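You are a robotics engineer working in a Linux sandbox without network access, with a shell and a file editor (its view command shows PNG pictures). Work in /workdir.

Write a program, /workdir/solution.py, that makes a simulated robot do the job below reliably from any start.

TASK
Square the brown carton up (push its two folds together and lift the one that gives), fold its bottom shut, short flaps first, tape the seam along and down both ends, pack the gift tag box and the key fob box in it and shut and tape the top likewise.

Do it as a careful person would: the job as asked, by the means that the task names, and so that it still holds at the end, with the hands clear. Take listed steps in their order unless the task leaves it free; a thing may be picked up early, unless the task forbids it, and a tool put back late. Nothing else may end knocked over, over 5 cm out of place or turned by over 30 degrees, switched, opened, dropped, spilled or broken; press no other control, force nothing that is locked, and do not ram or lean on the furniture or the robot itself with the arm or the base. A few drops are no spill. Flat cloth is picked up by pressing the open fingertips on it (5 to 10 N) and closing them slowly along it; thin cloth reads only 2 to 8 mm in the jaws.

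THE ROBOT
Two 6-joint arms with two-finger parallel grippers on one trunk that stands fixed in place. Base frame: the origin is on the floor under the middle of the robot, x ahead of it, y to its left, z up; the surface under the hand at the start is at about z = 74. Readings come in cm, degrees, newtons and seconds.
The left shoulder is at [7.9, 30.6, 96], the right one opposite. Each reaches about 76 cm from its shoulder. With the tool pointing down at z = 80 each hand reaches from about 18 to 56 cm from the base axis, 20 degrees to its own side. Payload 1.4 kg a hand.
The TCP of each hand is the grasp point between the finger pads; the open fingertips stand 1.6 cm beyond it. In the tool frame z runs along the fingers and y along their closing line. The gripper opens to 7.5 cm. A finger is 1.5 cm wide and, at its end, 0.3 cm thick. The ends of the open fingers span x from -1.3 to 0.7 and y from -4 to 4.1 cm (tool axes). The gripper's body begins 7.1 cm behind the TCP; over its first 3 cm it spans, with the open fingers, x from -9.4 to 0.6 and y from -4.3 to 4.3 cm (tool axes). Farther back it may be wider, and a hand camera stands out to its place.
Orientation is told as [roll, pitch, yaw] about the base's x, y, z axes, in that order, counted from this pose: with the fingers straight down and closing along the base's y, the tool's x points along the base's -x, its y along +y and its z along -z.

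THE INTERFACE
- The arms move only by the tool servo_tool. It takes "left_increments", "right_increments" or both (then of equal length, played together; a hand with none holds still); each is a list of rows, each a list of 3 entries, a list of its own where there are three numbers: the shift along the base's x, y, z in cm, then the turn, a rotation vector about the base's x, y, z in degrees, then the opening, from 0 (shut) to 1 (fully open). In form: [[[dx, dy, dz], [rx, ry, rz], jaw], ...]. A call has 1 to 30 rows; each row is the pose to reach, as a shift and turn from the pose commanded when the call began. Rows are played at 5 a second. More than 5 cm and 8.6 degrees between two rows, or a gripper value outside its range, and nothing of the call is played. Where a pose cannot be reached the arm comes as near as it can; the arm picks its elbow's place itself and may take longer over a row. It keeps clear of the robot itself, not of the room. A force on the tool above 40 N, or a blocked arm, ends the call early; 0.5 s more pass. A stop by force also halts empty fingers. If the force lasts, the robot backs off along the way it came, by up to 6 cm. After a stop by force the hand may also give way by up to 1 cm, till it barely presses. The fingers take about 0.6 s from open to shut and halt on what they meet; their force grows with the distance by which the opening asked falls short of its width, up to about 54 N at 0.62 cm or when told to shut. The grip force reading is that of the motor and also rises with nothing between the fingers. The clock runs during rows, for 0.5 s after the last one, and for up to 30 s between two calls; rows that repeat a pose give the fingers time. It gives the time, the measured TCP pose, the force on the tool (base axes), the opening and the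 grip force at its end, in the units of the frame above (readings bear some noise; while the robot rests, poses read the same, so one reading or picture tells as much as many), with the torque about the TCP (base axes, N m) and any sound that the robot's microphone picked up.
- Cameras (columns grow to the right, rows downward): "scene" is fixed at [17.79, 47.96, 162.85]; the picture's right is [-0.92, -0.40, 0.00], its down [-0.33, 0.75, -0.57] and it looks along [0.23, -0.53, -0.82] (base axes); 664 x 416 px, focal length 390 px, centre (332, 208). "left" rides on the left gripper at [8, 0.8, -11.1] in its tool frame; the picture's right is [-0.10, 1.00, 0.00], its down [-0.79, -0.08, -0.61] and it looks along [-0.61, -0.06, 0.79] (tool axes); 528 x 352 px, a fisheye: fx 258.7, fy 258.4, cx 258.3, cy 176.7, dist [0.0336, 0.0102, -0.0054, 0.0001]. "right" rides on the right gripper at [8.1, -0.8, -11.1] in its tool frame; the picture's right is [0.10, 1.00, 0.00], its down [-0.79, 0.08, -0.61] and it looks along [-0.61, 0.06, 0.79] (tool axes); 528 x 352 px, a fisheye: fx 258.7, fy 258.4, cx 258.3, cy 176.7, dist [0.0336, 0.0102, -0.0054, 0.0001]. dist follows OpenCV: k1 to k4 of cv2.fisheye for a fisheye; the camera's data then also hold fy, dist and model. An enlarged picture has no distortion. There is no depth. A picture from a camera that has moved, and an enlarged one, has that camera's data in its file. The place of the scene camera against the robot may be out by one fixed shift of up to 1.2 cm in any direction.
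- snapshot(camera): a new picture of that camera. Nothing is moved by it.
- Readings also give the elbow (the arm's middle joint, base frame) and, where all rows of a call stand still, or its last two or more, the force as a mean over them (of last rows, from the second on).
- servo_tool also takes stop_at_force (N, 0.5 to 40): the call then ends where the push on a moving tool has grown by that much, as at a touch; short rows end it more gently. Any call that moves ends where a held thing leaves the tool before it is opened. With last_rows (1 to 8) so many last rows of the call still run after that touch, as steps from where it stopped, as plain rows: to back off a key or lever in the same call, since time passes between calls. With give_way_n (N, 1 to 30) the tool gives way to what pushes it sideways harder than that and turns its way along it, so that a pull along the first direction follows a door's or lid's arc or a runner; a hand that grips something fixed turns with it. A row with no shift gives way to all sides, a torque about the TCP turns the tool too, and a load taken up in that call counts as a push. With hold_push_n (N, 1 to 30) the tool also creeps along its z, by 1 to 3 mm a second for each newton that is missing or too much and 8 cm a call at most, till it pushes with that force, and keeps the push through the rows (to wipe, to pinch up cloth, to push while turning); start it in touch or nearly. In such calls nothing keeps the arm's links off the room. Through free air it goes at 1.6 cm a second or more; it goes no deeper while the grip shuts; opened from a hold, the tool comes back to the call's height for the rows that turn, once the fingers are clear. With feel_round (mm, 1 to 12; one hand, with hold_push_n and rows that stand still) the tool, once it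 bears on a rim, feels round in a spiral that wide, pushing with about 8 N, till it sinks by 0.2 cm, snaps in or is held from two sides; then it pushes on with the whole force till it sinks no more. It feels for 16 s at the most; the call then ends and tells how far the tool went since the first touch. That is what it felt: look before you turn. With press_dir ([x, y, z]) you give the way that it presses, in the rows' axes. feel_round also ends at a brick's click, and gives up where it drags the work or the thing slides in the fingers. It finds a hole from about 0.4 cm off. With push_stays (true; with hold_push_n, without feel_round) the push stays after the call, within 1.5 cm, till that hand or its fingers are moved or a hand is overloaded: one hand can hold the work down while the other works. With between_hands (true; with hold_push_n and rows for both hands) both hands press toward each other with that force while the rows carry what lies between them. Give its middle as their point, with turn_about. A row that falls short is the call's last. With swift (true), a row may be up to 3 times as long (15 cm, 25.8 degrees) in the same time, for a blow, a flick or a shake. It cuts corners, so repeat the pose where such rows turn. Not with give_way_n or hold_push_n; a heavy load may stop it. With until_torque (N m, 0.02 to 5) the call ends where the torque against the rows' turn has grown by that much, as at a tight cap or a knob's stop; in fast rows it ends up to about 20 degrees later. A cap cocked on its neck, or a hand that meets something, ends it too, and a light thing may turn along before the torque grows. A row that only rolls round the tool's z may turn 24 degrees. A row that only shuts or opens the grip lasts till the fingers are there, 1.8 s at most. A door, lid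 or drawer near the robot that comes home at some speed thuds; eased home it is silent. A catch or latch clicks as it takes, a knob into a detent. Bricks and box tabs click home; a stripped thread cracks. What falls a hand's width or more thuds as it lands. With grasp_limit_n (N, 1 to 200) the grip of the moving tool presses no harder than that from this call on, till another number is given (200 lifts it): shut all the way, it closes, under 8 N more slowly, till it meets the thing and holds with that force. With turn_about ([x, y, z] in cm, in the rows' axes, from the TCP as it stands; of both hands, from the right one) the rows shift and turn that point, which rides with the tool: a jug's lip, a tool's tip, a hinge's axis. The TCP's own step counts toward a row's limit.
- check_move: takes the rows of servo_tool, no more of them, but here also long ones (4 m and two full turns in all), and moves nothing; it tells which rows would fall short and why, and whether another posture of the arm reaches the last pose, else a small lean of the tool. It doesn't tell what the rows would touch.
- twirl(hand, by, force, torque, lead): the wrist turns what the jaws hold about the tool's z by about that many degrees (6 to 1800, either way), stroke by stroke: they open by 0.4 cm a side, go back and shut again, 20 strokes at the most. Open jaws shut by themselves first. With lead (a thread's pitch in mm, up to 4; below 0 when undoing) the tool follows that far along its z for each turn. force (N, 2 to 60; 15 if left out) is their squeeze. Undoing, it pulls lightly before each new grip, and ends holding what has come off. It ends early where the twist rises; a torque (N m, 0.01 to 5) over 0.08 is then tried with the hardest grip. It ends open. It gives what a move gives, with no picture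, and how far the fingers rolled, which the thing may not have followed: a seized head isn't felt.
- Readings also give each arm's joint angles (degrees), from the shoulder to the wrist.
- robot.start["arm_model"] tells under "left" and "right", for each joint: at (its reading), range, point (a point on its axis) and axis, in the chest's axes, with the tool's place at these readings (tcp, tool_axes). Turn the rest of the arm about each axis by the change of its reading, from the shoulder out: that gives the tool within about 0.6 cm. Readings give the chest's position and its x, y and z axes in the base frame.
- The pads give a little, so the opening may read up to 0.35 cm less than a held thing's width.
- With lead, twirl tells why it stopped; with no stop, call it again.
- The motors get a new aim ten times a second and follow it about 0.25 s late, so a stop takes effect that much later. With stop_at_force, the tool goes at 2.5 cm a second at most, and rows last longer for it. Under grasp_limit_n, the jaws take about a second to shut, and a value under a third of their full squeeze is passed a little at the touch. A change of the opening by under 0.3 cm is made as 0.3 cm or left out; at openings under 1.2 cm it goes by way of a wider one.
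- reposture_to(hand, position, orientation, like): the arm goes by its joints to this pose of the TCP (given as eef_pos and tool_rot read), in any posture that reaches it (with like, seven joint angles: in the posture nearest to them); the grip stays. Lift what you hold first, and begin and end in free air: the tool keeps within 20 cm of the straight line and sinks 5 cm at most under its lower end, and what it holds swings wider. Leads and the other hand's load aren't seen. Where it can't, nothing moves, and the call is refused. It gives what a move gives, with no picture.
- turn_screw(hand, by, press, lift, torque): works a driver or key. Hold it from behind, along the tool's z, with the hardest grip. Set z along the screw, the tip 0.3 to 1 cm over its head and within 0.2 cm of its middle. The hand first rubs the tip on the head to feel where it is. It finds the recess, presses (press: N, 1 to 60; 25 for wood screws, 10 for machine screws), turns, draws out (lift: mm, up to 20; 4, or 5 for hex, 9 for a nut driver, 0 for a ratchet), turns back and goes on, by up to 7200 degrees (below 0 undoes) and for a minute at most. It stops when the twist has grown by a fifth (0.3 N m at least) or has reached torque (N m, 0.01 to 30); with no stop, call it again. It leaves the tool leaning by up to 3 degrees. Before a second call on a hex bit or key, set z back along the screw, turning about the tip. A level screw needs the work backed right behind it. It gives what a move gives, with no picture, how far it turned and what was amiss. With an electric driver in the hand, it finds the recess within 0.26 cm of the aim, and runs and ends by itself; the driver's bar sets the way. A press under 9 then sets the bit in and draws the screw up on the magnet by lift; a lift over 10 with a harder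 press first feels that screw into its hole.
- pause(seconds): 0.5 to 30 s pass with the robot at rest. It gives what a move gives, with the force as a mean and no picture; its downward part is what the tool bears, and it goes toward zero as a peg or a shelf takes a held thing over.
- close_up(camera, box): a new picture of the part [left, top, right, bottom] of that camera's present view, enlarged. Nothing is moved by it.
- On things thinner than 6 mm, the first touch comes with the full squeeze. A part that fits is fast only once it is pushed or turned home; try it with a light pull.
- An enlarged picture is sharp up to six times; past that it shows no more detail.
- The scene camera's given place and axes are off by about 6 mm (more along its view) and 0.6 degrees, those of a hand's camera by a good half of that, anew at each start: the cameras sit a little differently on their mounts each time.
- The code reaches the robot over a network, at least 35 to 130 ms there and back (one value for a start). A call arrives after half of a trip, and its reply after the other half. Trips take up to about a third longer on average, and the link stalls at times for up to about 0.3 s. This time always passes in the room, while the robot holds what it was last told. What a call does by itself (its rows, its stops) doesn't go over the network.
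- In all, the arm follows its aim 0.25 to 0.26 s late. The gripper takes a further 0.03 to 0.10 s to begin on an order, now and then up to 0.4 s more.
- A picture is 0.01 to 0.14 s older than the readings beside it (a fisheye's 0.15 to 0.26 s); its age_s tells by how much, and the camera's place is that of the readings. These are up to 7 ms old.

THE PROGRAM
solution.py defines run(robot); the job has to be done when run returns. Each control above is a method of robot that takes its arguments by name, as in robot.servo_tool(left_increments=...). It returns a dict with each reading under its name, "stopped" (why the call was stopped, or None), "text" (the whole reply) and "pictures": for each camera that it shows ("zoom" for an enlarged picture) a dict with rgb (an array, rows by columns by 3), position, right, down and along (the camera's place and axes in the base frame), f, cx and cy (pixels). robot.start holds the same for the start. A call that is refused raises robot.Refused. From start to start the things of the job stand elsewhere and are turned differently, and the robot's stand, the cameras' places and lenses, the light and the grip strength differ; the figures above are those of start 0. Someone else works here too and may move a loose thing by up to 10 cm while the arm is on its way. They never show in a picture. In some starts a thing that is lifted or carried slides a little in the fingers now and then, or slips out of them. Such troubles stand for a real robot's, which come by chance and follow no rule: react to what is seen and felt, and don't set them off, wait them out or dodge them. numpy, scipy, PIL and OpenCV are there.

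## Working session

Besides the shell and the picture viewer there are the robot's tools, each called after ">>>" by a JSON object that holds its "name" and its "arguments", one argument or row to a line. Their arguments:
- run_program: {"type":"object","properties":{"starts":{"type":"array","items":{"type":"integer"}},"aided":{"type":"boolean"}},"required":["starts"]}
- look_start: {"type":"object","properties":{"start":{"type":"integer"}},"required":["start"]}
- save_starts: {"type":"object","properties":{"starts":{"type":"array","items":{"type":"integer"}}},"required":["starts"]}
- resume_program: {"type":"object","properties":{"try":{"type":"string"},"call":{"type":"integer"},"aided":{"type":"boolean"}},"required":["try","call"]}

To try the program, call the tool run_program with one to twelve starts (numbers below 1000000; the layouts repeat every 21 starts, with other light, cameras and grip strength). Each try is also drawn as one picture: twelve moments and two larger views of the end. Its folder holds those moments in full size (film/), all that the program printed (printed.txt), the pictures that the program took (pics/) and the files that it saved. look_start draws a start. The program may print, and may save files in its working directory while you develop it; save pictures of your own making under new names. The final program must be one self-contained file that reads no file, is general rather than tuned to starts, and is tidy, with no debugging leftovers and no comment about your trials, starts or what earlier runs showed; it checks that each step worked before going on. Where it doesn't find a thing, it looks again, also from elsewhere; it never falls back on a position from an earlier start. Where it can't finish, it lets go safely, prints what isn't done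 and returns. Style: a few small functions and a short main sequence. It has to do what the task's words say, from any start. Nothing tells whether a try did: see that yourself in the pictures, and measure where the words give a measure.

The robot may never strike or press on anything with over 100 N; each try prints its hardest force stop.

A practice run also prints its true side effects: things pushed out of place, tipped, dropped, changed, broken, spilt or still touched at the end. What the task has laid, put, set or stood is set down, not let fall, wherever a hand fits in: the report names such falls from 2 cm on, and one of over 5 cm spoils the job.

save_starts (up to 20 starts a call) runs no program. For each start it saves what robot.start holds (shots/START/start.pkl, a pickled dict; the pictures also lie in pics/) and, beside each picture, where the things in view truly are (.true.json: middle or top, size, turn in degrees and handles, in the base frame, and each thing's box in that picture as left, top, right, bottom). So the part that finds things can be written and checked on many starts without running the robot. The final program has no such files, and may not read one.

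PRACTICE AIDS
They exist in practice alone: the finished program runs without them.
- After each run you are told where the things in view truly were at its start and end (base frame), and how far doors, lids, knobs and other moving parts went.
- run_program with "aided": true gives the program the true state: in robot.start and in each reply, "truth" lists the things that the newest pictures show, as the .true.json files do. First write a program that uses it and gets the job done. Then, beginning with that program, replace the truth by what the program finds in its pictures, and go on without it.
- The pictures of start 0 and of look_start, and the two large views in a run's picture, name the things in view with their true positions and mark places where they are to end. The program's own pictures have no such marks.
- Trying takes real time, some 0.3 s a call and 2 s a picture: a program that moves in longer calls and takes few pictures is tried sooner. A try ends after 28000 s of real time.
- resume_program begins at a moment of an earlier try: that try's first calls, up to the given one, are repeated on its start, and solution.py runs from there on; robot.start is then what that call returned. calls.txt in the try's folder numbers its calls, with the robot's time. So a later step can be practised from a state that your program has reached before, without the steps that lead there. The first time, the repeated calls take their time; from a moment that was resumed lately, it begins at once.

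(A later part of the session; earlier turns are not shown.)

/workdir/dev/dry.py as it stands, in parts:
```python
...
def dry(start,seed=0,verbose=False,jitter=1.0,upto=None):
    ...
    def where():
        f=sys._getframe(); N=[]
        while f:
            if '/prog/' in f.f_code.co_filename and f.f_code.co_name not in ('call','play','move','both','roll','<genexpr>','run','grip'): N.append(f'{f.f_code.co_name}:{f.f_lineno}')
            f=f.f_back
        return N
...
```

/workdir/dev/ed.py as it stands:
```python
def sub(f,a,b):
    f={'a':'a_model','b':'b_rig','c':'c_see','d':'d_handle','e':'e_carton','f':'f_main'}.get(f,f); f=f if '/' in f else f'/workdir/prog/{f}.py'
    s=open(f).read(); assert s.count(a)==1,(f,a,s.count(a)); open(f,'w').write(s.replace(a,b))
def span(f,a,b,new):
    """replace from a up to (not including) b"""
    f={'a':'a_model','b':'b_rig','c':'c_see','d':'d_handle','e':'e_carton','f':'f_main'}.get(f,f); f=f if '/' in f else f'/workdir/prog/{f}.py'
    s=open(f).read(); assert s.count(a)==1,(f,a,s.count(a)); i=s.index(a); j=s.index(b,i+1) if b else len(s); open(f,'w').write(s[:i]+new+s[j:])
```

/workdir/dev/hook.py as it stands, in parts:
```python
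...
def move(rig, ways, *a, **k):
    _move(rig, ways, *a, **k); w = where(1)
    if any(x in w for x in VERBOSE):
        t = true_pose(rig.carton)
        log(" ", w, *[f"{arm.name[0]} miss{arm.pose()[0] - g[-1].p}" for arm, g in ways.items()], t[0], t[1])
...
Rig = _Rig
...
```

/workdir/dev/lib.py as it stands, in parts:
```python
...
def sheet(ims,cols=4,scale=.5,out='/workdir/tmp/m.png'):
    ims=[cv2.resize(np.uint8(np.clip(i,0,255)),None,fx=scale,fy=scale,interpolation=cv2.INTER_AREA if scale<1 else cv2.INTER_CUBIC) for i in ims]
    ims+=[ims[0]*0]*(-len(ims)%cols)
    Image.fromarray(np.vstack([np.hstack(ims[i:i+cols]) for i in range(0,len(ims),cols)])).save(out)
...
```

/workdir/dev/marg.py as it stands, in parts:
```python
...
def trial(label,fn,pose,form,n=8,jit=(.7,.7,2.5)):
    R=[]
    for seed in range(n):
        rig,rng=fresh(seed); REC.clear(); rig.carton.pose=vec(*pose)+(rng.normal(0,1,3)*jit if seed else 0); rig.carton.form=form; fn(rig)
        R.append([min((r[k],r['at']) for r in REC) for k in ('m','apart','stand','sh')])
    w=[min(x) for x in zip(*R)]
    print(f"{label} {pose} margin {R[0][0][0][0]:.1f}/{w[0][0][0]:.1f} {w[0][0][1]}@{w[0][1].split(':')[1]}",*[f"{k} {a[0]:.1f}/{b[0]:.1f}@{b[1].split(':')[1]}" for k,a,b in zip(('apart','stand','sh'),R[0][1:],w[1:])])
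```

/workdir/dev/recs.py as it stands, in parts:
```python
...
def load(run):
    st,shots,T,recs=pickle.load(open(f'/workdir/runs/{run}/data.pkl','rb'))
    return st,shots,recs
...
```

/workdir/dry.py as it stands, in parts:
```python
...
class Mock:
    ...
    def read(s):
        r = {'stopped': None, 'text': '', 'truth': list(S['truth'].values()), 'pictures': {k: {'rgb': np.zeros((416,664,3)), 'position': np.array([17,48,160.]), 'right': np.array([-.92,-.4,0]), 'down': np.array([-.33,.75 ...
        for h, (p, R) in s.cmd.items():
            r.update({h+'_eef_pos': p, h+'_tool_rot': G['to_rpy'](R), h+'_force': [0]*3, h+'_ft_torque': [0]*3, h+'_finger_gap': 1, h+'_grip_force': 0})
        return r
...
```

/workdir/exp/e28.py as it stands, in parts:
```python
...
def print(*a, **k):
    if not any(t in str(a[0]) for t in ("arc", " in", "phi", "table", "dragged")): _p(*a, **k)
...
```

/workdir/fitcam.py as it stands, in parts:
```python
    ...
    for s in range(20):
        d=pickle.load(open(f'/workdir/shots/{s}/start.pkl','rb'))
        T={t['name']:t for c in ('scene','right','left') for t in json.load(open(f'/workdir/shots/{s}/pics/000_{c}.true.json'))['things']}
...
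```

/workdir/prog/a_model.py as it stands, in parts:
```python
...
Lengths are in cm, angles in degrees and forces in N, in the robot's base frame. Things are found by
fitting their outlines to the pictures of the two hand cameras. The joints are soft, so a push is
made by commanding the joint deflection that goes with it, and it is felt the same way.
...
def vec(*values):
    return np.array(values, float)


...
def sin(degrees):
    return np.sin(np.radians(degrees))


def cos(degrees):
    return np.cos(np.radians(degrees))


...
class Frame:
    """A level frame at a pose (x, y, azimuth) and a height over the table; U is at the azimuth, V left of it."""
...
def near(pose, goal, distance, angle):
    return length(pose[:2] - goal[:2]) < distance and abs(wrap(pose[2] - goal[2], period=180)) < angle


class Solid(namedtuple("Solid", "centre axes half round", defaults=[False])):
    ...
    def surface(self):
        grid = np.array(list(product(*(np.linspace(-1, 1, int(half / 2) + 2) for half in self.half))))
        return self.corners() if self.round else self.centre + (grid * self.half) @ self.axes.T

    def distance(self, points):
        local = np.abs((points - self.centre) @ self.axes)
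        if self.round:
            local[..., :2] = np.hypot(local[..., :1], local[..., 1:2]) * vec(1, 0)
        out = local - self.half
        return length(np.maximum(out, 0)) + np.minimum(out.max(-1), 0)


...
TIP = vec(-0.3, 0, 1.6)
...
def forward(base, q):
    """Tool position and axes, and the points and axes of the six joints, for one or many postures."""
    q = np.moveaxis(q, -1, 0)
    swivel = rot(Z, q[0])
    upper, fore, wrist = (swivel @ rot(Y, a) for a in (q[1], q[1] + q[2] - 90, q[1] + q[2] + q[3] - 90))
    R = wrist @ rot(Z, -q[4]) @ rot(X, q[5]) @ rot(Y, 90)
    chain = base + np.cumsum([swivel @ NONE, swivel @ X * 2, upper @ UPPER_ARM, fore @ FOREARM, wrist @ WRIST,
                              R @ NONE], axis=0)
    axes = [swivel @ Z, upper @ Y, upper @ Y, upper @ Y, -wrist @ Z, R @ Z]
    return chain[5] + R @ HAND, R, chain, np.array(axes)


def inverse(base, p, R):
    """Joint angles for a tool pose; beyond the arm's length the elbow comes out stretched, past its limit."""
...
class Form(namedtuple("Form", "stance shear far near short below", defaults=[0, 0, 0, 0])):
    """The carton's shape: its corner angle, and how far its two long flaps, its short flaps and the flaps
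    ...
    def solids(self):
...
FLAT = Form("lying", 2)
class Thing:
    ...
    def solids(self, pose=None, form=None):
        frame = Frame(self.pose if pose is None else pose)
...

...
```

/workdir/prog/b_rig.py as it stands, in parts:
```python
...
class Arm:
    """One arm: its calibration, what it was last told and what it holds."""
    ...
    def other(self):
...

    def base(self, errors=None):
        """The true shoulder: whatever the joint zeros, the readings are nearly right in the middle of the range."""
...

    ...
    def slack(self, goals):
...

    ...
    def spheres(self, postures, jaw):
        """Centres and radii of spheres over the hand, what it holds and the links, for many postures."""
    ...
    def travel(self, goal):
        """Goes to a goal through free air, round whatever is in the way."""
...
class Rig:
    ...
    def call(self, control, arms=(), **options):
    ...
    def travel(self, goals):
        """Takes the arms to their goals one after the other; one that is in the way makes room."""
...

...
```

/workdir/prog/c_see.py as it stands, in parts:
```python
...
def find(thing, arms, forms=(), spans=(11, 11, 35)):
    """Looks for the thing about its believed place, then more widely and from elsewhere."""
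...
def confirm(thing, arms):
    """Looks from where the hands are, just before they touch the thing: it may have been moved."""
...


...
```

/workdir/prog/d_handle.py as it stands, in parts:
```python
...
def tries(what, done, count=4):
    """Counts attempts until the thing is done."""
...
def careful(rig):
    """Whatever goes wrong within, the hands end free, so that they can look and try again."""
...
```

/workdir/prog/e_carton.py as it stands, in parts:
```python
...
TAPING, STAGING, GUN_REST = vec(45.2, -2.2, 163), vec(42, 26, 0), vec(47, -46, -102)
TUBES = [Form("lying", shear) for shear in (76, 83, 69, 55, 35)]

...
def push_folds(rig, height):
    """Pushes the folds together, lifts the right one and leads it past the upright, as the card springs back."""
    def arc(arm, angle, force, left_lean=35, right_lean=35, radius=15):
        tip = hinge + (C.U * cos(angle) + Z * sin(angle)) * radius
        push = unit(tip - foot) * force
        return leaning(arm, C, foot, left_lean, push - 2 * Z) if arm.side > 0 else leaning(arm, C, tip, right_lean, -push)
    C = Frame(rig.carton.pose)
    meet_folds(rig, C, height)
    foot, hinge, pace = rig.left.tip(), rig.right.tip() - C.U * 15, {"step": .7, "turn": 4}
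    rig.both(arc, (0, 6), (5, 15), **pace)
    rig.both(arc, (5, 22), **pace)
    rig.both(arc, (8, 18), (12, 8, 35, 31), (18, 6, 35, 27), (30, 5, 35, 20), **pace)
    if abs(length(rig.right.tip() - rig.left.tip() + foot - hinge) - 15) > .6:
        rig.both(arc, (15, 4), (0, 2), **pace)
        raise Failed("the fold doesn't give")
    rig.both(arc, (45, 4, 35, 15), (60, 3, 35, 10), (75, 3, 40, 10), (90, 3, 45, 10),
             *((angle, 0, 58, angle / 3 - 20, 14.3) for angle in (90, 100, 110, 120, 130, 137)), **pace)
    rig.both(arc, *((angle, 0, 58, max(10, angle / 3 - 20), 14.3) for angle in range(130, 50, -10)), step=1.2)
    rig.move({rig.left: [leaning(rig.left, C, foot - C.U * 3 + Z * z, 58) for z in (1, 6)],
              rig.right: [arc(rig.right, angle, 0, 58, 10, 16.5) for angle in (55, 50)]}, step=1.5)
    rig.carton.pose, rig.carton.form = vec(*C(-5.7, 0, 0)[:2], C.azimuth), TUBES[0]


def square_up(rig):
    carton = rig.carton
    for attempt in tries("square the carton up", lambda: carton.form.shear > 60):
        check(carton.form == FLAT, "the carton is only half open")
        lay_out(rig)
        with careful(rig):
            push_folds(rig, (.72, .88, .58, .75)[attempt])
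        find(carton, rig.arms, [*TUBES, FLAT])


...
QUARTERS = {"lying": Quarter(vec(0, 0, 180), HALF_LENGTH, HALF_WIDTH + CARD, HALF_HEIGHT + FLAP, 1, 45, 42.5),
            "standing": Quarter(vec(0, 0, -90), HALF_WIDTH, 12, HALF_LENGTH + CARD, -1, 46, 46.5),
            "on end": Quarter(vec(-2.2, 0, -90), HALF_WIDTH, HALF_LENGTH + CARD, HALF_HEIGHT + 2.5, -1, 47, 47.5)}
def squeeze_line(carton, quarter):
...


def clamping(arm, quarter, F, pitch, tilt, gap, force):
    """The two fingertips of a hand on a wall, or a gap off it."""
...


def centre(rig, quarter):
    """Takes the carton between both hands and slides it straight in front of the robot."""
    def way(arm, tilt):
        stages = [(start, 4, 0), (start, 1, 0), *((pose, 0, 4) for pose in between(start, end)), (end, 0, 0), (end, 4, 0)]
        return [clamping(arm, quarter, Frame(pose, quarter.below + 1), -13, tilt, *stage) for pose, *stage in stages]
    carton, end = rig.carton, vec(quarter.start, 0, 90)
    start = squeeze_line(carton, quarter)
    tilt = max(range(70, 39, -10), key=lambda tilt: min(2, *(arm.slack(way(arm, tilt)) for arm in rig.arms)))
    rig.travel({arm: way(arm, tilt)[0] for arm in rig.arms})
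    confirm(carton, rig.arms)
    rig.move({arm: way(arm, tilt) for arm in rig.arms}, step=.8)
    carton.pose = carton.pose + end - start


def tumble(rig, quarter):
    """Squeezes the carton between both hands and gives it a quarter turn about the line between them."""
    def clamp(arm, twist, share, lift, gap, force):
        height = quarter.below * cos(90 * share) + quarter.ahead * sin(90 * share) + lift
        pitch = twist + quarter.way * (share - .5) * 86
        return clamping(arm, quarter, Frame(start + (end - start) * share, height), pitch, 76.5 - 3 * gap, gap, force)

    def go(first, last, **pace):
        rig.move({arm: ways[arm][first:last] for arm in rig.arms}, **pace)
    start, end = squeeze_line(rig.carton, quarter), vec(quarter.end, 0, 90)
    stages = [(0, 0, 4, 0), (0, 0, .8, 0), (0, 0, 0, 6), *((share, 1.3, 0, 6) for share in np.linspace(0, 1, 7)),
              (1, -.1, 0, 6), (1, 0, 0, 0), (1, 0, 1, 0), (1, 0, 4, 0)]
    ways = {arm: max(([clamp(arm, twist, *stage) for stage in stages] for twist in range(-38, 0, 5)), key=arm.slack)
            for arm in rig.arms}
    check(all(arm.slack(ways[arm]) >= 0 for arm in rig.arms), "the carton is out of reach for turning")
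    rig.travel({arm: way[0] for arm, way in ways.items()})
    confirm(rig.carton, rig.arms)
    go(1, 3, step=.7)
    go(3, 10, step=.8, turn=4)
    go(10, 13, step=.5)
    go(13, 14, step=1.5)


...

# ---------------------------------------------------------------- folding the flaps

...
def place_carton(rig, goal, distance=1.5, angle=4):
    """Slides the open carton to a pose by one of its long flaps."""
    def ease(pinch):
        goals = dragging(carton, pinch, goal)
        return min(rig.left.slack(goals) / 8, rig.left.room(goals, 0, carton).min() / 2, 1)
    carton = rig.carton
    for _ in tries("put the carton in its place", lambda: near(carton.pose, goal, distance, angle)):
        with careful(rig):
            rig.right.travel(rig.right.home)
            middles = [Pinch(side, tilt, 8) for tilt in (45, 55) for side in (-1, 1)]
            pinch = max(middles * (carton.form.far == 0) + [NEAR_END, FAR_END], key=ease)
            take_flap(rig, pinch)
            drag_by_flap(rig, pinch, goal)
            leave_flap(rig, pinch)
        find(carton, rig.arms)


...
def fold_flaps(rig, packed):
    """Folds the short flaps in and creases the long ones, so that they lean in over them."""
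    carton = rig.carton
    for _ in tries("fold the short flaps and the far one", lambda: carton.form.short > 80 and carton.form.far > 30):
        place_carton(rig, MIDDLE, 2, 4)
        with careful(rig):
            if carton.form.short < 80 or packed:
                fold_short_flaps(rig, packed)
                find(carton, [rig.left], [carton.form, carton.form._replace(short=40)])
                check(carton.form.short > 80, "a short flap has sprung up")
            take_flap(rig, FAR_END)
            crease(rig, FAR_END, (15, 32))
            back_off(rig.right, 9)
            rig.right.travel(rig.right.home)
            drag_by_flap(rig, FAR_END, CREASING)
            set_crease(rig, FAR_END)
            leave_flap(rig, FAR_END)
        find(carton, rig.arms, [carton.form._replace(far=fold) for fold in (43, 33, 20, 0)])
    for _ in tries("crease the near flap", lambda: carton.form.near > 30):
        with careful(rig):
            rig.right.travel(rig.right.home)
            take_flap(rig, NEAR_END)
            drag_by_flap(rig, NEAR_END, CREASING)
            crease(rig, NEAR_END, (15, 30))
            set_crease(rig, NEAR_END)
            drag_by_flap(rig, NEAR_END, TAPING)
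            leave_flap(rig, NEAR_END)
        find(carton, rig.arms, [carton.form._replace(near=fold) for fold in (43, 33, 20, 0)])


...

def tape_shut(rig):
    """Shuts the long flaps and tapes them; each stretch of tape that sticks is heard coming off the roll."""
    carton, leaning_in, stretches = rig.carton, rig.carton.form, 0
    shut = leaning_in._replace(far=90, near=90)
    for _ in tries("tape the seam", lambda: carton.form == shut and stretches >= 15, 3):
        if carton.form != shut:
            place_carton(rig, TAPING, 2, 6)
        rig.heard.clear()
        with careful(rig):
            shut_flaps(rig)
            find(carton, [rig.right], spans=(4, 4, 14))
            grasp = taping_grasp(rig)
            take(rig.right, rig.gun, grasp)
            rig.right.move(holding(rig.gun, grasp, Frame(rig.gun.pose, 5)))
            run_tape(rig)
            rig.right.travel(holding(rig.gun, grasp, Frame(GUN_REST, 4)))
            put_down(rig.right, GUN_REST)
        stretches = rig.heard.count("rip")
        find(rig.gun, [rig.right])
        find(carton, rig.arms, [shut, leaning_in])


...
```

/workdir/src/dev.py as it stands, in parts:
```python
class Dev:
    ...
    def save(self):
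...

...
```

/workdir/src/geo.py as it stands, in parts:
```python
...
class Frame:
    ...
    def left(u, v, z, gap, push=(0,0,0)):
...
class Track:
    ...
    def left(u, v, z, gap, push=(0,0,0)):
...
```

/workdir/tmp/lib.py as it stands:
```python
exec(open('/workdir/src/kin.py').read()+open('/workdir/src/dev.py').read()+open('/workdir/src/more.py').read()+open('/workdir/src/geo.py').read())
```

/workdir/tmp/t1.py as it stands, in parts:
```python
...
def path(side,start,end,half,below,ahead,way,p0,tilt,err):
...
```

```bash
cd /workdir; cat dev/dry.py dry2.sh; cat dev/marg.py; cat tmp/t3.py | head -40
```

```text
"""Kinematic dry run: python3 dev/dry.py START [seed] [-v]"""
exec(open('/workdir/dev/lib.py').read())
GUNS={0:(44,-58,5),2:(45,-50,10),4:(40,-55,-10),5:(45,-52,0),8:(47,-63,0),9:(38,-50,20),10:(43.5,-49.3,2),11:(50,-60,-20),12:(43,-52,0),17:(36,-46,-15),18:(48,-48,24),19:(43,-56,-5),20:(46,-50,0)}
def dry(start,seed=0,verbose=False,jitter=1.0,upto=None):
    G=globals(); m=Mock(G,start); T=m.T; rng=np.random.default_rng(seed*100+start)
    if start==20: T=run_views('085_start20')[2]
    if 'brown carton' not in T: T={**T,'brown carton':{'centre':[46,-22,74],'yaw':-86}}
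    truth={'brown carton':true_flat(T),'gift tag box':true_box(T,'gift tag box'),'key fob box':true_box(T,'key fob box'),'tape gun':true_gun(T) if 'blue tape gun' in T else vec(*GUNS[start])}
    S={'rig':None,'min':{}}
    def rough(thing,form,views,spans): yield truth.pop(thing.name)
    def recog(thing,views,forms=(),spans=None):
        if thing.name in truth: thing.pose=truth.pop(thing.name)
        thing.pose=thing.pose+(rng.normal(0,1,3)*vec(.3,.3,1)*jitter if sys._getframe(1).f_code.co_name!='confirm' else 0); thing.form=forms[0] if forms else thing.form; return True
    def calib(rig,count):
        for arm in rig.arms:
            arm.other.travel(arm.other.home); arm.other.look(); n=len(list(islice(survey(arm,rig.carton),count)))
            if n<count: print('few views',n)
            if seed and not arm.errors.any(): arm.errors[:6]=np.r_[rng.normal(0,.6,3),rng.choice([-1,1])*rng.uniform(1,4.5),rng.normal(0,1),rng.normal(0,2.5)]
        return 1
    def look(arm): arm.rig.call('pause',seconds=.5); m.pics+=1
    def where():
        f=sys._getframe(); N=[]
        while f:
            if '/prog/' in f.f_code.co_filename and f.f_code.co_name not in ('call','play','move','both','roll','<genexpr>','run','grip'): N.append(f'{f.f_code.co_name}:{f.f_lineno}')
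            f=f.f_back
        return N
    def gap(arm):
        if arm.jaw>0: return arm.jaw*7.5
        f=sys._getframe(1)
        return f.f_locals['thing'].width if f.f_code.co_name=='take' else arm.held.width if arm.held else .26
    def tip(arm):
        p,R,_,_=forward(arm.base(),arm.order+arm.give+arm.errors[:6]); return p,R
    def watch(mm):
        rig=S['rig']; N=where(); key=N[0] if not N[0].startswith('travel') else 'travel<'+N[1].split(':')[0]; key=N[-1].split(':')[0][:9]+' '+key
        C={}; r=S['min'].setdefault(key,[99,99,99,99,''])
        for arm in rig.arms:
            q=inverse(arm.shoulder,*mm.cmd[arm.name]); h=arm.held; arm.held=None; b=arm.errors; arm.errors=b*0
            c,rad=arm.spheres(q[None],arm.jaw); arm.held=h; arm.errors=b; C[arm]=(c[0],rad)
            if margin(q)<r[0]: r[0]=margin(q); r[4]=arm.name[0]+str(np.minimum(q-LIMITS[:,0],LIMITS[:,1]-q).argmin()+1)
            r[2]=min(r[2],min((s.distance(c[0])-rad)[rad==0].min() for s in ROOM[1:3])); r[3]=min(r[3],length(c[0]-arm.shoulder)[rad==0].min())
        (a,ra),(b,rb)=C.values(); r[1]=min(r[1],(cdist(a,b)-ra[:,None]-rb).min())
    m.watch=watch
    G.update(rough_poses=rough,recognise=recog,calibrate=calib); Arm.look=look; Arm.gap=gap; Arm.pose=tip
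    rig=S['rig']=Rig(m)
    class H(list):
        def count(s,x): return 17
    rig.heard=H(); t0=time.time(); times=[]
    def lg(rig):
        import traceback; e=sys.exc_info()[1]; print('   at',[f'{f.name}:{f.lineno}' for f in traceback.extract_tb(e.__traceback__)][1:]); raise SystemExit
    G['let_go']=lg
    try:
        for name,step in (STEPS+[('tidy',tidy_up)])[:upto]:
            with careful(rig): step(rig)
            times.append(round(m.t))
    except SystemExit: print('  FAILED start',start,'seed',seed,[t.pose for t in rig.things],rig.left.errors[:6],rig.right.errors[:6])
    print(start,seed,'times',times,'calls',m.n,'pics',m.pics,'cpu',round(time.time()-t0))
    for k,r in S['min'].items():
        if verbose or r[0]<1.5 or r[1]<(3.8 if 'fold_short' not in k else 1) or r[2]<.8 or r[3]<5: print(f'    {k:40s} margin {r[0]:5.1f} {r[4]} apart {r[1]:5.1f} stand {r[2]:5.1f} shoulder {r[3]:5.1f}')
    return rig
if __name__=='__main__':
    a=[x for x in sys.argv[1:] if x[0]!='-']
    for s in eval(a[0]):
        for seed in eval(a[1]) if len(a)>1 else [0]: dry(s,seed,'-v' in sys.argv,upto=int(a[2]) if len(a)>2 else None)
#!/bin/bash
cd /workdir; (python3 dev/dry.py "$1" "$3" $4 > tmp/d1.txt 2>&1 &  python3 dev/dry.py "$2" "$3" $4 > tmp/d2.txt 2>&1; wait); cat tmp/d1.txt tmp/d2.txt | cut -c1-200
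"""Margins of a primitive without playing it."""
exec(open('/workdir/dev/lib.py').read())
REC=[]
def note(rig,ways):
    f=sys._getframe(2)
    while f.f_code.co_name in('move','both','roll','go','<lambda>'): f=f.f_back
    for stage in zip(*ways.values()):
        for arm,g in zip(ways,stage):
            arm.order,arm.give=arm.solve(g); arm.jaw=arm.jaw if g.jaw is None else g.jaw
        C=[];r=dict(m=(99,''),stand=99,sh=99)
        for arm in rig.arms:
            q=arm.order; h,b=arm.held,arm.errors; arm.held=None; arm.errors=b*0
            c,rad=arm.spheres(q[None],arm.jaw); arm.held,arm.errors=h,b; C.append((c[0],rad))
            if arm in ways:
                r['m']=min(r['m'],(margin(q),arm.name[0]+str(np.minimum(q-LIMITS[:,0],LIMITS[:,1]-q).argmin()+1)))
                r['stand']=min(r['stand'],min((s.distance(c[0])-rad)[rad==0].min() for s in ROOM[1:3])); r['sh']=min(r['sh'],length(c[0]-arm.shoulder)[rad==0].min())
        (a,ra),(b,rb)=C; r['apart']=(cdist(a,b)-ra[:,None]-rb).min(); r['at']=f'{f.f_code.co_name}:{f.f_lineno}'; REC.append(r)
Rig.move=lambda rig,ways,**k: note(rig,ways)
Arm.travel=lambda arm,g: note(arm.rig,{arm:[g]})
Arm.grip=lambda arm,jaw,f=0: setattr(arm,'jaw',jaw)
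Arm.read=lambda arm: arm.order+arm.give if hasattr(arm,'give') else inverse(arm.shoulder,*arm.home[:2])
Rig.call=lambda *a,**k: None
def check(*a): pass
def confirm(*a): pass
_m=Mock(globals(),13)
def fresh(seed=0):
    rig=Rig(_m); rng=np.random.default_rng(seed)
    if seed:
        for arm in rig.arms: arm.errors[:6]=np.r_[rng.normal(0,.6,3),rng.choice([-1,1])*rng.uniform(1,4.5),rng.normal(0,1.2),rng.normal(0,2.5)]
    return rig,rng
def trial(label,fn,pose,form,n=8,jit=(.7,.7,2.5)):
    R=[]
    for seed in range(n):
        rig,rng=fresh(seed); REC.clear(); rig.carton.pose=vec(*pose)+(rng.normal(0,1,3)*jit if seed else 0); rig.carton.form=form; fn(rig)
        R.append([min((r[k],r['at']) for r in REC) for k in ('m','apart','stand','sh')])
    w=[min(x) for x in zip(*R)]
    print(f"{label} {pose} margin {R[0][0][0][0]:.1f}/{w[0][0][0]:.1f} {w[0][0][1]}@{w[0][1].split(':')[1]}",*[f"{k} {a[0]:.1f}/{b[0]:.1f}@{b[1].split(':')[1]}" for k,a,b in zip(('apart','stand','sh'),R[0][1:],w[1:])])
exec(open('/workdir/dev/marg.py').read())
FORMS=[Form('standing',87.4),Form('standing',92.6,below=90)]
R=[fresh(s) for s in range(8)]; J=[r[1].normal(0,1,3)*vec(.7,.7,2.5) for r in R]
def worst(fn,pose,form):
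    m=(99,)
    for (rig,_),j in zip(R,J):
        rig.carton.form=form
        for i,(a,g) in enumerate(fn(rig,seam(rig.carton,vec(*pose)+j))):
            q=a.solve(g)[0]; d=np.minimum(q-LIMITS[:,0],LIMITS[:,1]-q); d[2]=min(175-q[2],(q[2]-34)/2); m=min(m,(d.min(),f'{a.name[0]}{d.argmin()+1}@{i}'))
    return m
def pin(p,S): return lambda rig,C: [(rig.left,pinching(C,p,f,b)) for f,b in S]
def short(rig,C): return [(a,on_short_flap(a,C,*s)) for s in ((-30,8,50),(0,6,50),(90,5.5,32),(167,6.3,12)) for a in rig.arms]
F='%3.0f %s'
if __name__=='__main__':
 for form in FORMS:
  for p in ((42.5,0,90),(42.5,-2,90),(41,-1,90),(44,-1,91),(41,0,92),(39.5,-1,90)):
    print(p,'short '+F%worst(short,p,form),*[f'A{t} '+F%worst(pin(Pinch(-1,t,2.2),((0,5),(0,0),(40,0))),p,form) for t in (72,76,80)],sep=' | ')
  res=[]
  for p in product((45,47,49,51,53),(-10,-13,-16,-19,-22),(85,90,95,100)):
    a=[worst(pin(Pinch(-1,t,2.2),((30,0),(84,0),(43,4.5))),p,form) for t in (74,)];b=[worst(pin(Pinch(1,t,2.2),((0,5),(0,0),(45,0),(84,0))),p,form) for t in (74,82)]
    res.append((min(a[0][0],max(b)[0]),p,[F%x for x in a+b]))
  for r in sorted(res)[::-1][:14]: print(r[1:])
```

```bash
cd /workdir; python3 - <<'E'
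exec(open('/workdir/dev/ed.py').read())
sub('e','TUBES = [Form("lying", shear) for shear in (76, 83, 69, 55, 35)]','TUBES = [Form("lying", 72), Form("lying", 40)]')
sub('e','''for angle in (90, 100, 110, 120, 130, 137)), **pace)
''','''for angle in (90, 100, 110, 120, 130, 138)), **pace)
    rig.call("pause", seconds=6)
''')
sub('e','carton.form.shear > 60','carton.form.shear > 58')
sub('e','''    carton, end = rig.carton, vec(quarter.start, 0, 90)
    start = squeeze_line(carton, quarter)
''','''    carton, start = rig.carton, squeeze_line(rig.carton, quarter)
    slant = (90 - carton.form.shear) * (carton.form.stance == "lying")  # the lower fingertips meet leaning walls askew
    end = vec(quarter.start, 0, 90 - slant / 4)
''')
sub('e','carton.pose = carton.pose + end - start\n','carton.pose = carton.pose + vec(quarter.start, 0, 90) - start\n')
span('e','def tumble(','# ---------------------------------------------------------------- folding','''def tumbling(arm, quarter):
    """The way of one hand as the two squeeze the carton and give it a quarter turn about the line between them."""
    def clamp(twist, share, lift, gap, force):
        height = quarter.below * cos(90 * share) + quarter.ahead * sin(90 * share) + lift
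        pitch = twist + quarter.way * (share - .5) * 86
        return clamping(arm, quarter, Frame(start + (end - start) * share, height), pitch, 76.5 - 3 * gap, gap, force)
    start, end = squeeze_line(arm.rig.carton, quarter), vec(quarter.end, 0, 90)
    stages = [(0, 0, 4, 0), (0, 0, 1.5, 0), (0, 0, 0, 7.5), *((share, 1.3, 0, 6) for share in np.linspace(0, 1, 7)),
              (1, -.1, 0, 6), (1, 0, 0, 0), (1, 0, 1, 0), (1, 0, 4, 0)]
    return max(([clamp(twist, *stage) for stage in stages] for twist in range(-38, 0, 5)), key=arm.slack)


def tumble(rig, ways):
    rig.travel({arm: way[0] for arm, way in ways.items()})
    confirm(rig.carton, rig.arms)
    for first, last, step in ((1, 3, .7), (3, 10, .8), (10, 13, .5), (13, 14, 1.5)):
        rig.move({arm: way[first:last] for arm, way in ways.items()}, step=step, turn=4)


def turn_to(rig, form, azimuth):
    """Gives the carton the quarter turn that leads to a form."""
    carton, before = rig.carton, rig.carton.form
    quarter = QUARTERS[before.stance]
    for _ in tries("turn the carton", lambda: carton.form.stance == form.stance, 6):
        with careful(rig):
            ways = {arm: tumbling(arm, quarter) for arm in rig.arms}
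            within_reach = all(arm.slack(way) > 1 for arm, way in ways.items())
            if within_reach and near(squeeze_line(carton, quarter), vec(quarter.start, 0, 90), 4.5, 8):
                tumble(rig, ways)
                carton.pose, carton.form = vec(quarter.end, 0, azimuth), form
            else:
                centre(rig, quarter)
        find(carton, rig.arms, [before, form])


''')
sub('e','middles * (carton.form.far == 0)','middles * (carton.form.far < 12)')
sub('e','[carton.form._replace(far=fold) for fold in (43, 33, 20, 0)]','[carton.form._replace(far=fold) for fold in (40, 5)]')
sub('e','[carton.form._replace(near=fold) for fold in (43, 33, 20, 0)]','[carton.form._replace(near=fold) for fold in (40, 5)]')
sub('e','''    shut = leaning_in._replace(far=90, near=90)
    for _ in tries("tape the seam", lambda: carton.form == shut and stretches >= 15, 3):
        if carton.form != shut:
''','''    for _ in tries("tape the seam", lambda: is_shut(carton) and stretches >= 15, 3):
        if not is_shut(carton):
''')
sub('e','find(carton, rig.arms, [shut, leaning_in])','find(carton, rig.arms, [leaning_in._replace(far=90, near=90), leaning_in])')
sub('e','def tape_shut(rig):','''def is_shut(carton):
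    return min(carton.form.far, carton.form.near) > 78


def tape_shut(rig):''')
sub('/workdir/dev/dry.py','''    m.watch=watch
''','''    m.watch=watch
    if not hasattr(Rig,'_mv'): Rig._mv=Rig.move
    def mv(rig,ways,*a,**k):
        N=where(); names=[n.split(':')[0] for n in N]; f=sys._getframe(); own=rig.carton
        while f:
            if f.f_code.co_name in('take','put_down','relocate','pack'): own=f.f_locals.get('thing') or f.f_locals.get('box'); break
            f=f.f_back
        for arm,goals in ways.items():
            Q=np.array([arm.order+arm.give+arm.errors[:6]]+[inverse(arm.base(),g.p,g.R) for g in goals]); Q=np.vstack([np.linspace(a,b,4) for a,b in zip(Q,Q[1:])])
            c,rad=arm.spheres(Q,goals[-1].jaw if goals[-1].jaw is not None else arm.jaw)
            for t in rig.things:
                if t is own or t is arm.held or t is arm.other.held or t.name=='working place' or (t is rig.carton and 'lower_in' in names): continue
                d=min((s.distance(c)-rad).min() for s in t.solids()); key=f'{N[-1].split(":")[0][:9]} {N[0]} {arm.name[0]} {t.name}'
                S['near'][key]=min(S['near'].get(key,99),d)
        if names[0] in('drag_by_flap','slide','centre','tumble'):
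            for t in rig.things:
                if t is not rig.carton:
                    d=min(s.distance(np.vstack([x.surface() for x in t.solids()])).min() for s in rig.carton.solids()); key=f'{N[-1].split(":")[0][:9]} {N[0]} carton {t.name}'
                    S['near'][key]=min(S['near'].get(key,99),d)
        Rig._mv(rig,ways,*a,**k)
    Rig.move=mv; S['near']={}
''')
sub('/workdir/dev/dry.py','''    return rig
if''','''    for k,d in S['near'].items():
        if d<1.5: print(f'    NEAR {k} {d:.1f}')
    return rig
if''')
sub('/workdir/dev/dry.py',"thing.form=forms[0] if forms else thing.form;","thing.form=thing.form if thing.form in forms or not forms else forms[0];")
sub('/workdir/dev/dry.py',"('call','play','move','both','roll','<genexpr>','run','grip')","('call','play','move','both','roll','<genexpr>','run','grip','mv')")
E
time ./dry2.sh "[13]" "[10]" "[0]"
```

```text
13 0 times [40, 186, 238, 360, 470, 654, 752, 862, 891] calls 406 pics 105 cpu 24
    NEAR square_up meet_folds:53 l gift tag box -1.3
    NEAR square_up meet_folds:54 l gift tag box -1.6
    NEAR square_up meet_folds:57 l gift tag box -1.6
    NEAR square_up meet_folds:59 l gift tag box -1.6
    NEAR square_up meet_folds:64 l gift tag box -1.0
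    NEAR square_up push_folds:76 l gift tag box -0.7
    NEAR square_up push_folds:77 l gift tag box -0.7
    NEAR square_up push_folds:78 l gift tag box -0.7
    NEAR square_up push_folds:82 l gift tag box -1.6
    NEAR square_up push_folds:85 l gift tag box -1.4
    NEAR square_up push_folds:86 l gift tag box -1.5
    NEAR shut_bott tumble:150 l gift tag box 1.4
    NEAR pack_boxe tumble:150 l gift tag box -1.3
    NEAR pack_boxe drag_by_flap:212 l brown carton -0.2
    NEAR pack_boxe leave_flap:203 l brown carton 1.4
10 0 times [38, 198, 250, 373, 483, 667, 765, 874, 904] calls 415 pics 109 cpu 24
    NEAR square_up meet_folds:53 l gift tag box -1.2
    NEAR square_up meet_folds:54 l gift tag box -1.2
    NEAR square_up meet_folds:57 l gift tag box -1.2
    NEAR square_up meet_folds:59 l gift tag box -1.3
    NEAR square_up meet_folds:64 l gift tag box -1.3
    NEAR square_up push_folds:76 l gift tag box -0.8
    NEAR square_up push_folds:77 l gift tag box -0.8
    NEAR square_up push_folds:78 l gift tag box -0.8
    NEAR square_up push_folds:82 l gift tag box -1.3
    NEAR square_up push_folds:85 l gift tag box -1.0
    NEAR square_up push_folds:86 l gift tag box -1.3
    NEAR shut_bott tumble:150 l gift tag box 0.9
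    NEAR pack_boxe tumble:150 l gift tag box -1.3
    NEAR pack_boxe drag_by_flap:212 l brown carton -0.2
    NEAR pack_boxe leave_flap:203 l brown carton 1.4
real	0m25.003s
user	0m47.317s
sys	0m1.375s
```

```bash
cd /workdir; cat > tmp/sw.py <<'E'
src=open('/workdir/dev/dry.py').read().replace("if __name__=='__main__':","if 0:").replace("            for t in rig.things:\n                if t is own","            if own is rig.carton and 'make_room' not in names: PTS.append(np.c_[(c-rad[:,None]*Z).reshape(-1,3)])\n            for t in rig.things:\n                if t is own")
PTS=[]
exec(src)
import io,contextlib
for s,seed in ((13,0),(10,1),(3,2)):
    with contextlib.redirect_stdout(io.StringIO()): dry(s,seed,jitter=2)
P=np.vstack(PTS); P=P[P[:,2]<90]; np.save('swept.npy',P)
print('    ',''.join(f'{x:3d}' for x in range(30,68,2)))
for y in range(42,8,-2): print(f'{y:3d} ',''.join((lambda z: f'{z.min()-74:3.0f}' if len(z) else '  .')(P[(abs(P[:,0]-x)<=1)&(abs(P[:,1]-y)<=1),2]) for x in range(30,68,2)))
E
python3 tmp/sw.py; python3 - <<'E'
import json,glob,numpy as np
for s in range(21):
    f=glob.glob(f'/workdir/shots/{s}/pics/*scene*.true.json')
    if not f: continue
    T=json.load(open(f[0])); T=T if isinstance(T,list) else T.get('things',T)
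    print(s,[(t['name'][:9],np.round(t['centre'][:2]).astype(int).tolist(),np.round(t['size'][:2]).astype(int).tolist()) for t in T if 'carton' not in t['name'] and 'gun' not in t['name'] and t['centre'][1]>-5])
E
```

```text
      30 32 34 36 38 40 42 44 46 48 50 52 54 56 58 60 62 64 66
 42    .  .  .  .  .  .  .  .  .  .  .  .  .  .  .  .  .  .  .
 40    .  .  .  .  .  .  .  .  .  .  .  .  .  .  .  .  .  .  .
 38    .  .  .  .  .  .  .  .  .  .  .  .  .  .  .  .  .  .  .
 36    .  .  .  . 11  .  .  .  .  .  .  .  .  .  .  .  .  .  .
 34    . 10  9  8  8 10  9  5  5  5  9 10  .  .  .  .  .  .  .
 32   11  9  9  8  7  6  6  4  6  4  5  8 12  .  .  .  .  .  .
 30   10  9  8  8  7  6  5  4  3  4  4  4  8  .  .  .  .  .  .
 28   10  9  7  7  7  6  5  4  3  5  3  4  7  .  .  .  .  .  .
 26   14  6  6  6  6  5  3  3  2  2  3  3  3  9  .  .  .  .  .
 24    .  5  5  5  5  5  2  2  2  2  2  2  2  3  .  .  .  .  .
 22    .  6  5  5  4  3  1  1  1  1  1  1  1  2  .  .  .  .  .
 20   11  8  6  5  4  4  1  1  1  1  1  1  1  1  .  .  .  .  .
 18    9  7  6  5  3  4  2  2  2  2  2  2  2  8  .  .  .  .  .
 16    9  7  6  5  5  4  1  1  1  1  1  2  3 11  .  .  .  .  .
 14    .  . 11  6  6  4 -0 -0 -0  1  3  4  5 11  .  .  .  .  .
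 12    .  .  .  7  6  5 -0 -0 -0  1  5  6  7 11  .  .  .  .  .
 10    . 16 12 13 10  4  4 -0 -0  5  9  9  9 11  9  .  .  .  .
0 [('key fob b', [58, 9], [5, 11])]
1 [('gift tag ', [52, 2], [5, 12]), ('key fob b', [53, 13], [5, 11])]
2 [('gift tag ', [65, 11], [5, 12]), ('key fob b', [50, 19], [5, 11])]
3 [('gift tag ', [52, 15], [5, 12]), ('key fob b', [46, 26], [5, 11])]
4 [('gift tag ', [53, 2], [5, 12]), ('key fob b', [57, 15], [5, 11])]
5 [('gift tag ', [52, -3], [5, 12]), ('key fob b', [54, 12], [5, 11])]
6 [('gift tag ', [61, 9], [5, 12]), ('key fob b', [52, 20], [5, 11])]
7 [('gift tag ', [53, 11], [5, 12]), ('key fob b', [44, 24], [5, 11])]
8 [('key fob b', [51, 6], [5, 11])]
9 [('gift tag ', [55, 7], [5, 12]), ('key fob b', [54, 21], [5, 11])]
10 [('gift tag ', [56, 15], [5, 12]), ('key fob b', [39, 27], [5, 11])]
11 [('gift tag ', [51, -4], [5, 12]), ('key fob b', [53, 10], [5, 11])]
12 [('gift tag ', [63, 0], [5, 12]), ('key fob b', [51, 11], [5, 11])]
13 [('gift tag ', [62, 8], [5, 12]), ('key fob b', [48, 22], [5, 11])]
14 [('gift tag ', [58, 4], [5, 12]), ('key fob b', [60, 15], [5, 11])]
15 [('gift tag ', [56, 5], [5, 12]), ('key fob b', [58, 16], [5, 11])]
16 [('gift tag ', [52, 12], [5, 12]), ('key fob b', [34, 26], [5, 11])]
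17 [('gift tag ', [54, 13], [5, 12]), ('key fob b', [55, 26], [5, 11])]
18 [('gift tag ', [59, 10], [5, 12]), ('key fob b', [42, 21], [5, 11])]
19 [('gift tag ', [57, 1], [5, 12]), ('key fob b', [49, 13], [5, 11])]
```

```bash
cd /workdir; cat > tmp/t4.py <<'E'
exec(open('/workdir/dev/marg.py').read())
_note=note; LOW=[]
def note(rig,ways):
    if rig.left in ways:
        for g in ways[rig.left]:
            c,rad=rig.left.spheres(inverse(rig.left.base(),g.p,g.R)[None],g.jaw or 0); LOW.append(c[0]-rad[:,None]*Z)
    _note(rig,ways)
def low():
    P=np.vstack(LOW); LOW.clear(); return ' '.join(f"y{a}-{b} h{h}: {P[(P[:,1]>a)&(P[:,1]<b)&(P[:,2]<74+h),0].max(initial=0):.1f}" for a,b,h in((16,25,7),(16,25,8.5),(27,36,7),(27,36,8.5)))
Arm.tip=lambda arm: (lambda p,R,*_: p+R@TIP)(*forward(arm.base(),arm.order+arm.give+arm.errors[:6]))
Arm.pose=lambda arm: forward(arm.base(),arm.order+arm.give+arm.errors[:6])[:2]
for x in (44.3,42.5,41,39.5):
    trial('square',lambda rig: push_folds(rig,.72),(x,-7,-90),FLAT,6,(.5,.5,1.5)); print('     ',low())
def tb(rig):
    q=QUARTERS[rig.carton.form.stance]; tumble(rig,{a:tumbling(a,q) for a in rig.arms})
Q=dict(QUARTERS)
for st,form,az,xs in (('lying',Form('lying',70),-90,(45,43,41)),('standing',Form('standing',87.4,90,90,98),180,(46,44.5,43,41.5)),('on end',Form('on end',87.4,90,90,98),180,(47,45.5,44,42.5))):
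    for x in xs:
        QUARTERS[st]=Q[st]._replace(end=Q[st].end+x-Q[st].start if st!='lying' else 42.5)
        trial(st,tb,(x+(-2.2 if st=='on end' else 0),0,az),form,6,(.5,.5,1.5)); print('     ',low())
E
python3 tmp/t4.py
```

```text
square (44.3, -7, -90) margin 17.7/6.9 r4@82 apart 15.0/14.5@82 stand 17.9/16.2@54 sh 27.8/26.3@77
      y16-25 h7: 55.7 y16-25 h8.5: 55.7 y27-36 h7: 52.5 y27-36 h8.5: 52.6
square (42.5, -7, -90) margin 21.0/11.5 r4@82 apart 15.0/14.5@82 stand 16.1/14.4@54 sh 26.0/24.5@77
      y16-25 h7: 53.9 y16-25 h8.5: 53.9 y27-36 h7: 50.7 y27-36 h8.5: 50.8
square (41, -7, -90) margin 23.3/14.5 r4@82 apart 15.0/14.5@82 stand 14.6/12.9@54 sh 24.5/23.0@77
      y16-25 h7: 52.4 y16-25 h8.5: 52.4 y27-36 h7: 49.2 y27-36 h8.5: 49.3
square (39.5, -7, -90) margin 25.3/17.0 r4@82 apart 14.9/14.4@82 stand 13.0/11.4@86 sh 23.0/21.6@77
      y16-25 h7: 50.9 y16-25 h8.5: 50.9 y27-36 h7: 47.7 y27-36 h8.5: 47.8
lying (45, 0, -90) margin 8.2/3.9 r5@150 apart 18.9/18.1@150 stand 15.5/14.2@202 sh 25.7/24.0@202
      y16-25 h7: 48.4 y16-25 h8.5: 49.7 y27-36 h7: 52.9 y27-36 h8.5: 54.1
lying (43, 0, -90) margin 7.9/4.0 r5@150 apart 19.1/18.4@150 stand 14.0/12.2@202 sh 24.0/22.0@202
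      y16-25 h7: 46.4 y16-25 h8.5: 47.7 y27-36 h7: 52.0 y27-36 h8.5: 52.0
lying (41, 0, -90) margin 6.7/-0.2 l4@150 apart 19.4/18.7@150 stand 12.0/10.2@202 sh 22.1/20.1@202
      y16-25 h7: 44.4 y16-25 h8.5: 45.7 y27-36 h7: 50.0 y27-36 h8.5: 50.0
standing (46, 0, 180) margin 8.0/6.0 r5@150 apart 11.7/11.2@150 stand 17.2/16.3@150 sh 26.4/25.3@150
      y16-25 h7: 52.6 y16-25 h8.5: 53.0 y27-36 h7: 48.0 y27-36 h8.5: 49.9
standing (44.5, 0, 180) margin 8.1/5.8 r5@150 apart 11.9/11.5@150 stand 15.7/14.8@150 sh 24.9/23.8@150
      y16-25 h7: 51.1 y16-25 h8.5: 51.1 y27-36 h7: 46.5 y27-36 h8.5: 48.1
standing (43, 0, 180) margin 7.5/5.8 r5@150 apart 12.1/11.7@150 stand 14.5/13.9@150 sh 23.9/23.0@150
      y16-25 h7: 49.6 y16-25 h8.5: 49.6 y27-36 h7: 44.5 y27-36 h8.5: 46.6
standing (41.5, 0, 180) margin 7.6/5.6 r5@150 apart 12.3/11.9@150 stand 13.0/12.4@150 sh 22.4/21.5@150
      y16-25 h7: 47.6 y16-25 h8.5: 49.0 y27-36 h7: 43.0 y27-36 h8.5: 44.8
on end (44.8, 0, 180) margin 7.9/5.2 r4@202 apart 11.5/11.1@150 stand 18.0/17.2@150 sh 28.2/27.0@150
      y16-25 h7: 55.1 y16-25 h8.5: 55.1 y27-36 h7: 52.1 y27-36 h8.5: 52.2
on end (43.3, 0, 180) margin 7.4/5.8 r5@150 apart 11.7/11.3@150 stand 17.0/16.2@150 sh 27.0/26.0@150
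      y16-25 h7: 53.6 y16-25 h8.5: 53.6 y27-36 h7: 50.6 y27-36 h8.5: 50.7
on end (41.8, 0, 180) margin 6.8/5.1 l4@150 apart 12.0/11.5@150 stand 15.9/14.7@150 sh 26.0/24.5@150
      y16-25 h7: 52.0 y16-25 h8.5: 52.0 y27-36 h7: 49.1 y27-36 h8.5: 49.2
on end (40.3, 0, 180) margin 6.8/5.5 r5@150 apart 12.2/11.8@150 stand 14.4/13.7@150 sh 24.5/23.6@150
      y16-25 h7: 50.5 y16-25 h8.5: 50.5 y27-36 h7: 47.6 y27-36 h8.5: 47.7
```

```bash
cd /workdir; cat > tmp/t5.py <<'E'
exec(open('/workdir/dev/lib.py').read())
ims=[]
for s in range(21):
    f=f'/workdir/shots/{s}/start.pkl'
    if not os.path.exists(f): continue
    p=pickle.load(open(f,'rb'))['pictures']['scene']
    xs,ys=np.meshgrid(np.arange(80,50,-.15),np.arange(48,0,-.15),indexing='ij'); P=np.dstack([xs,ys,xs*0+74.5])-p['position']
    d=P@p['along']; im=cv2.remap(np.uint8(p['rgb']),np.float32(P@p['right']/d*p['f']+p['cx']-.5),np.float32(P@p['down']/d*p['f']+p['cy']-.5),cv2.INTER_LINEAR)
    for x in (66,68): cv2.line(im,(0,int((80-x)/.15)),(320,int((80-x)/.15)),(255,0,255))
    for y in (18,24,35): cv2.line(im,(int((48-y)/.15),0),(int((48-y)/.15),200),(0,255,255))
    cv2.putText(im,str(s),(4,20),0,.7,(255,255,0),2); ims.append(im)
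sheet(ims,5,1)
E
python3 tmp/t5.py
```

```text
(no output)
```

View /workdir/tmp/m.png

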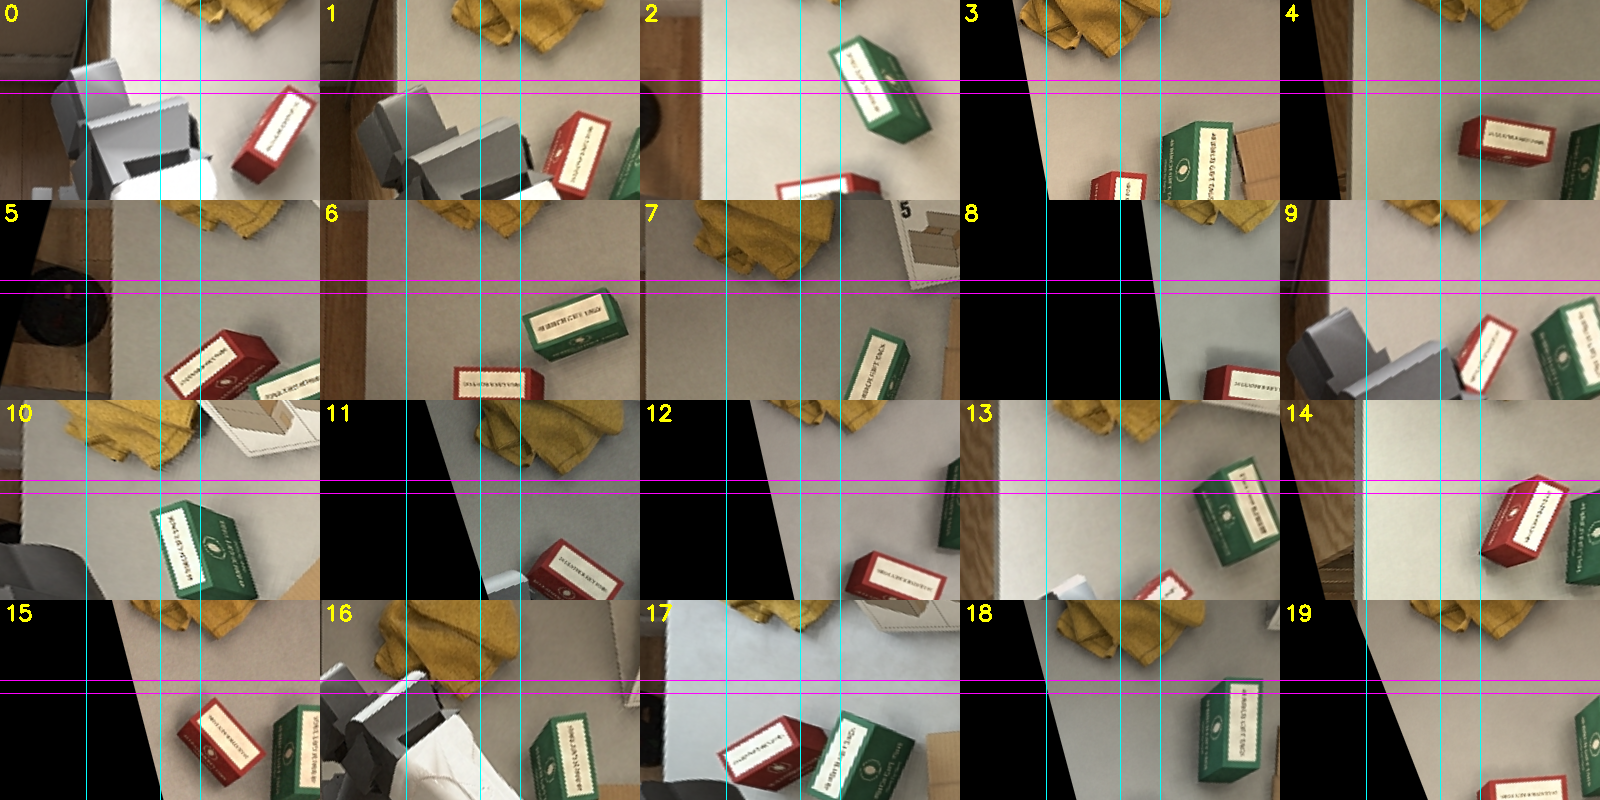

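View /workdir/start0/pics/000_scene.png

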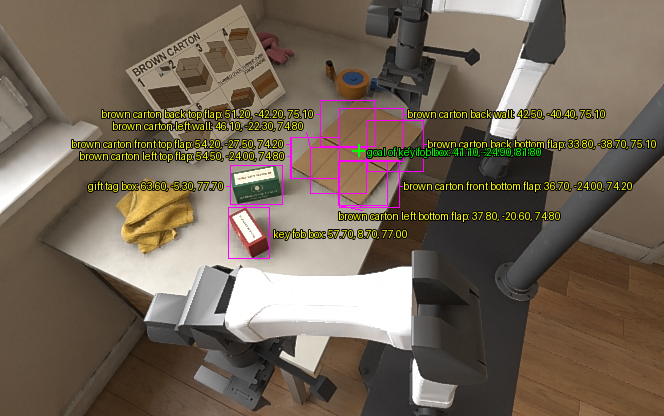

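```bash
cd /workdir; cat > tmp/t5.py <<'E'
exec(open('/workdir/dev/lib.py').read())
ims=[]
for s in range(20):
    st=pickle.load(open(f'/workdir/shots/{s}/start.pkl','rb')); p=st['pictures']['left']
    xs,ys=np.meshgrid(np.arange(75,18,-.25),np.arange(60,10,-.25),indexing='ij'); P=np.dstack([xs,ys,xs*0+74.])-p['position']
    L=np.dstack([P@p['right'],P@p['down'],P@p['along']]); r=np.hypot(L[...,0],L[...,1]); th=np.arctan2(r,L[...,2]); k=p['dist']; td=th*(1+k[0]*th**2+k[1]*th**4+k[2]*th**6+k[3]*th**8)
    im=cv2.remap(np.uint8(p['rgb']),np.float32(L[...,0]/r*td*p['f']+p['cx']-.5),np.float32(L[...,1]/r*td*p['fy']+p['cy']-.5),cv2.INTER_LINEAR)
    for y in (30,35): cv2.line(im,(int((60-y)/.25),0),(int((60-y)/.25),300),(0,255,255))
    cv2.line(im,(0,int((75-34)/.25)),(200,int((75-34)/.25)),(255,0,255))
    cv2.putText(im,str(s),(4,20),0,.7,(255,255,0),2); ims.append(im)
sheet(ims,7,1)
E
python3 tmp/t5.py
```

```text
(no output)
```

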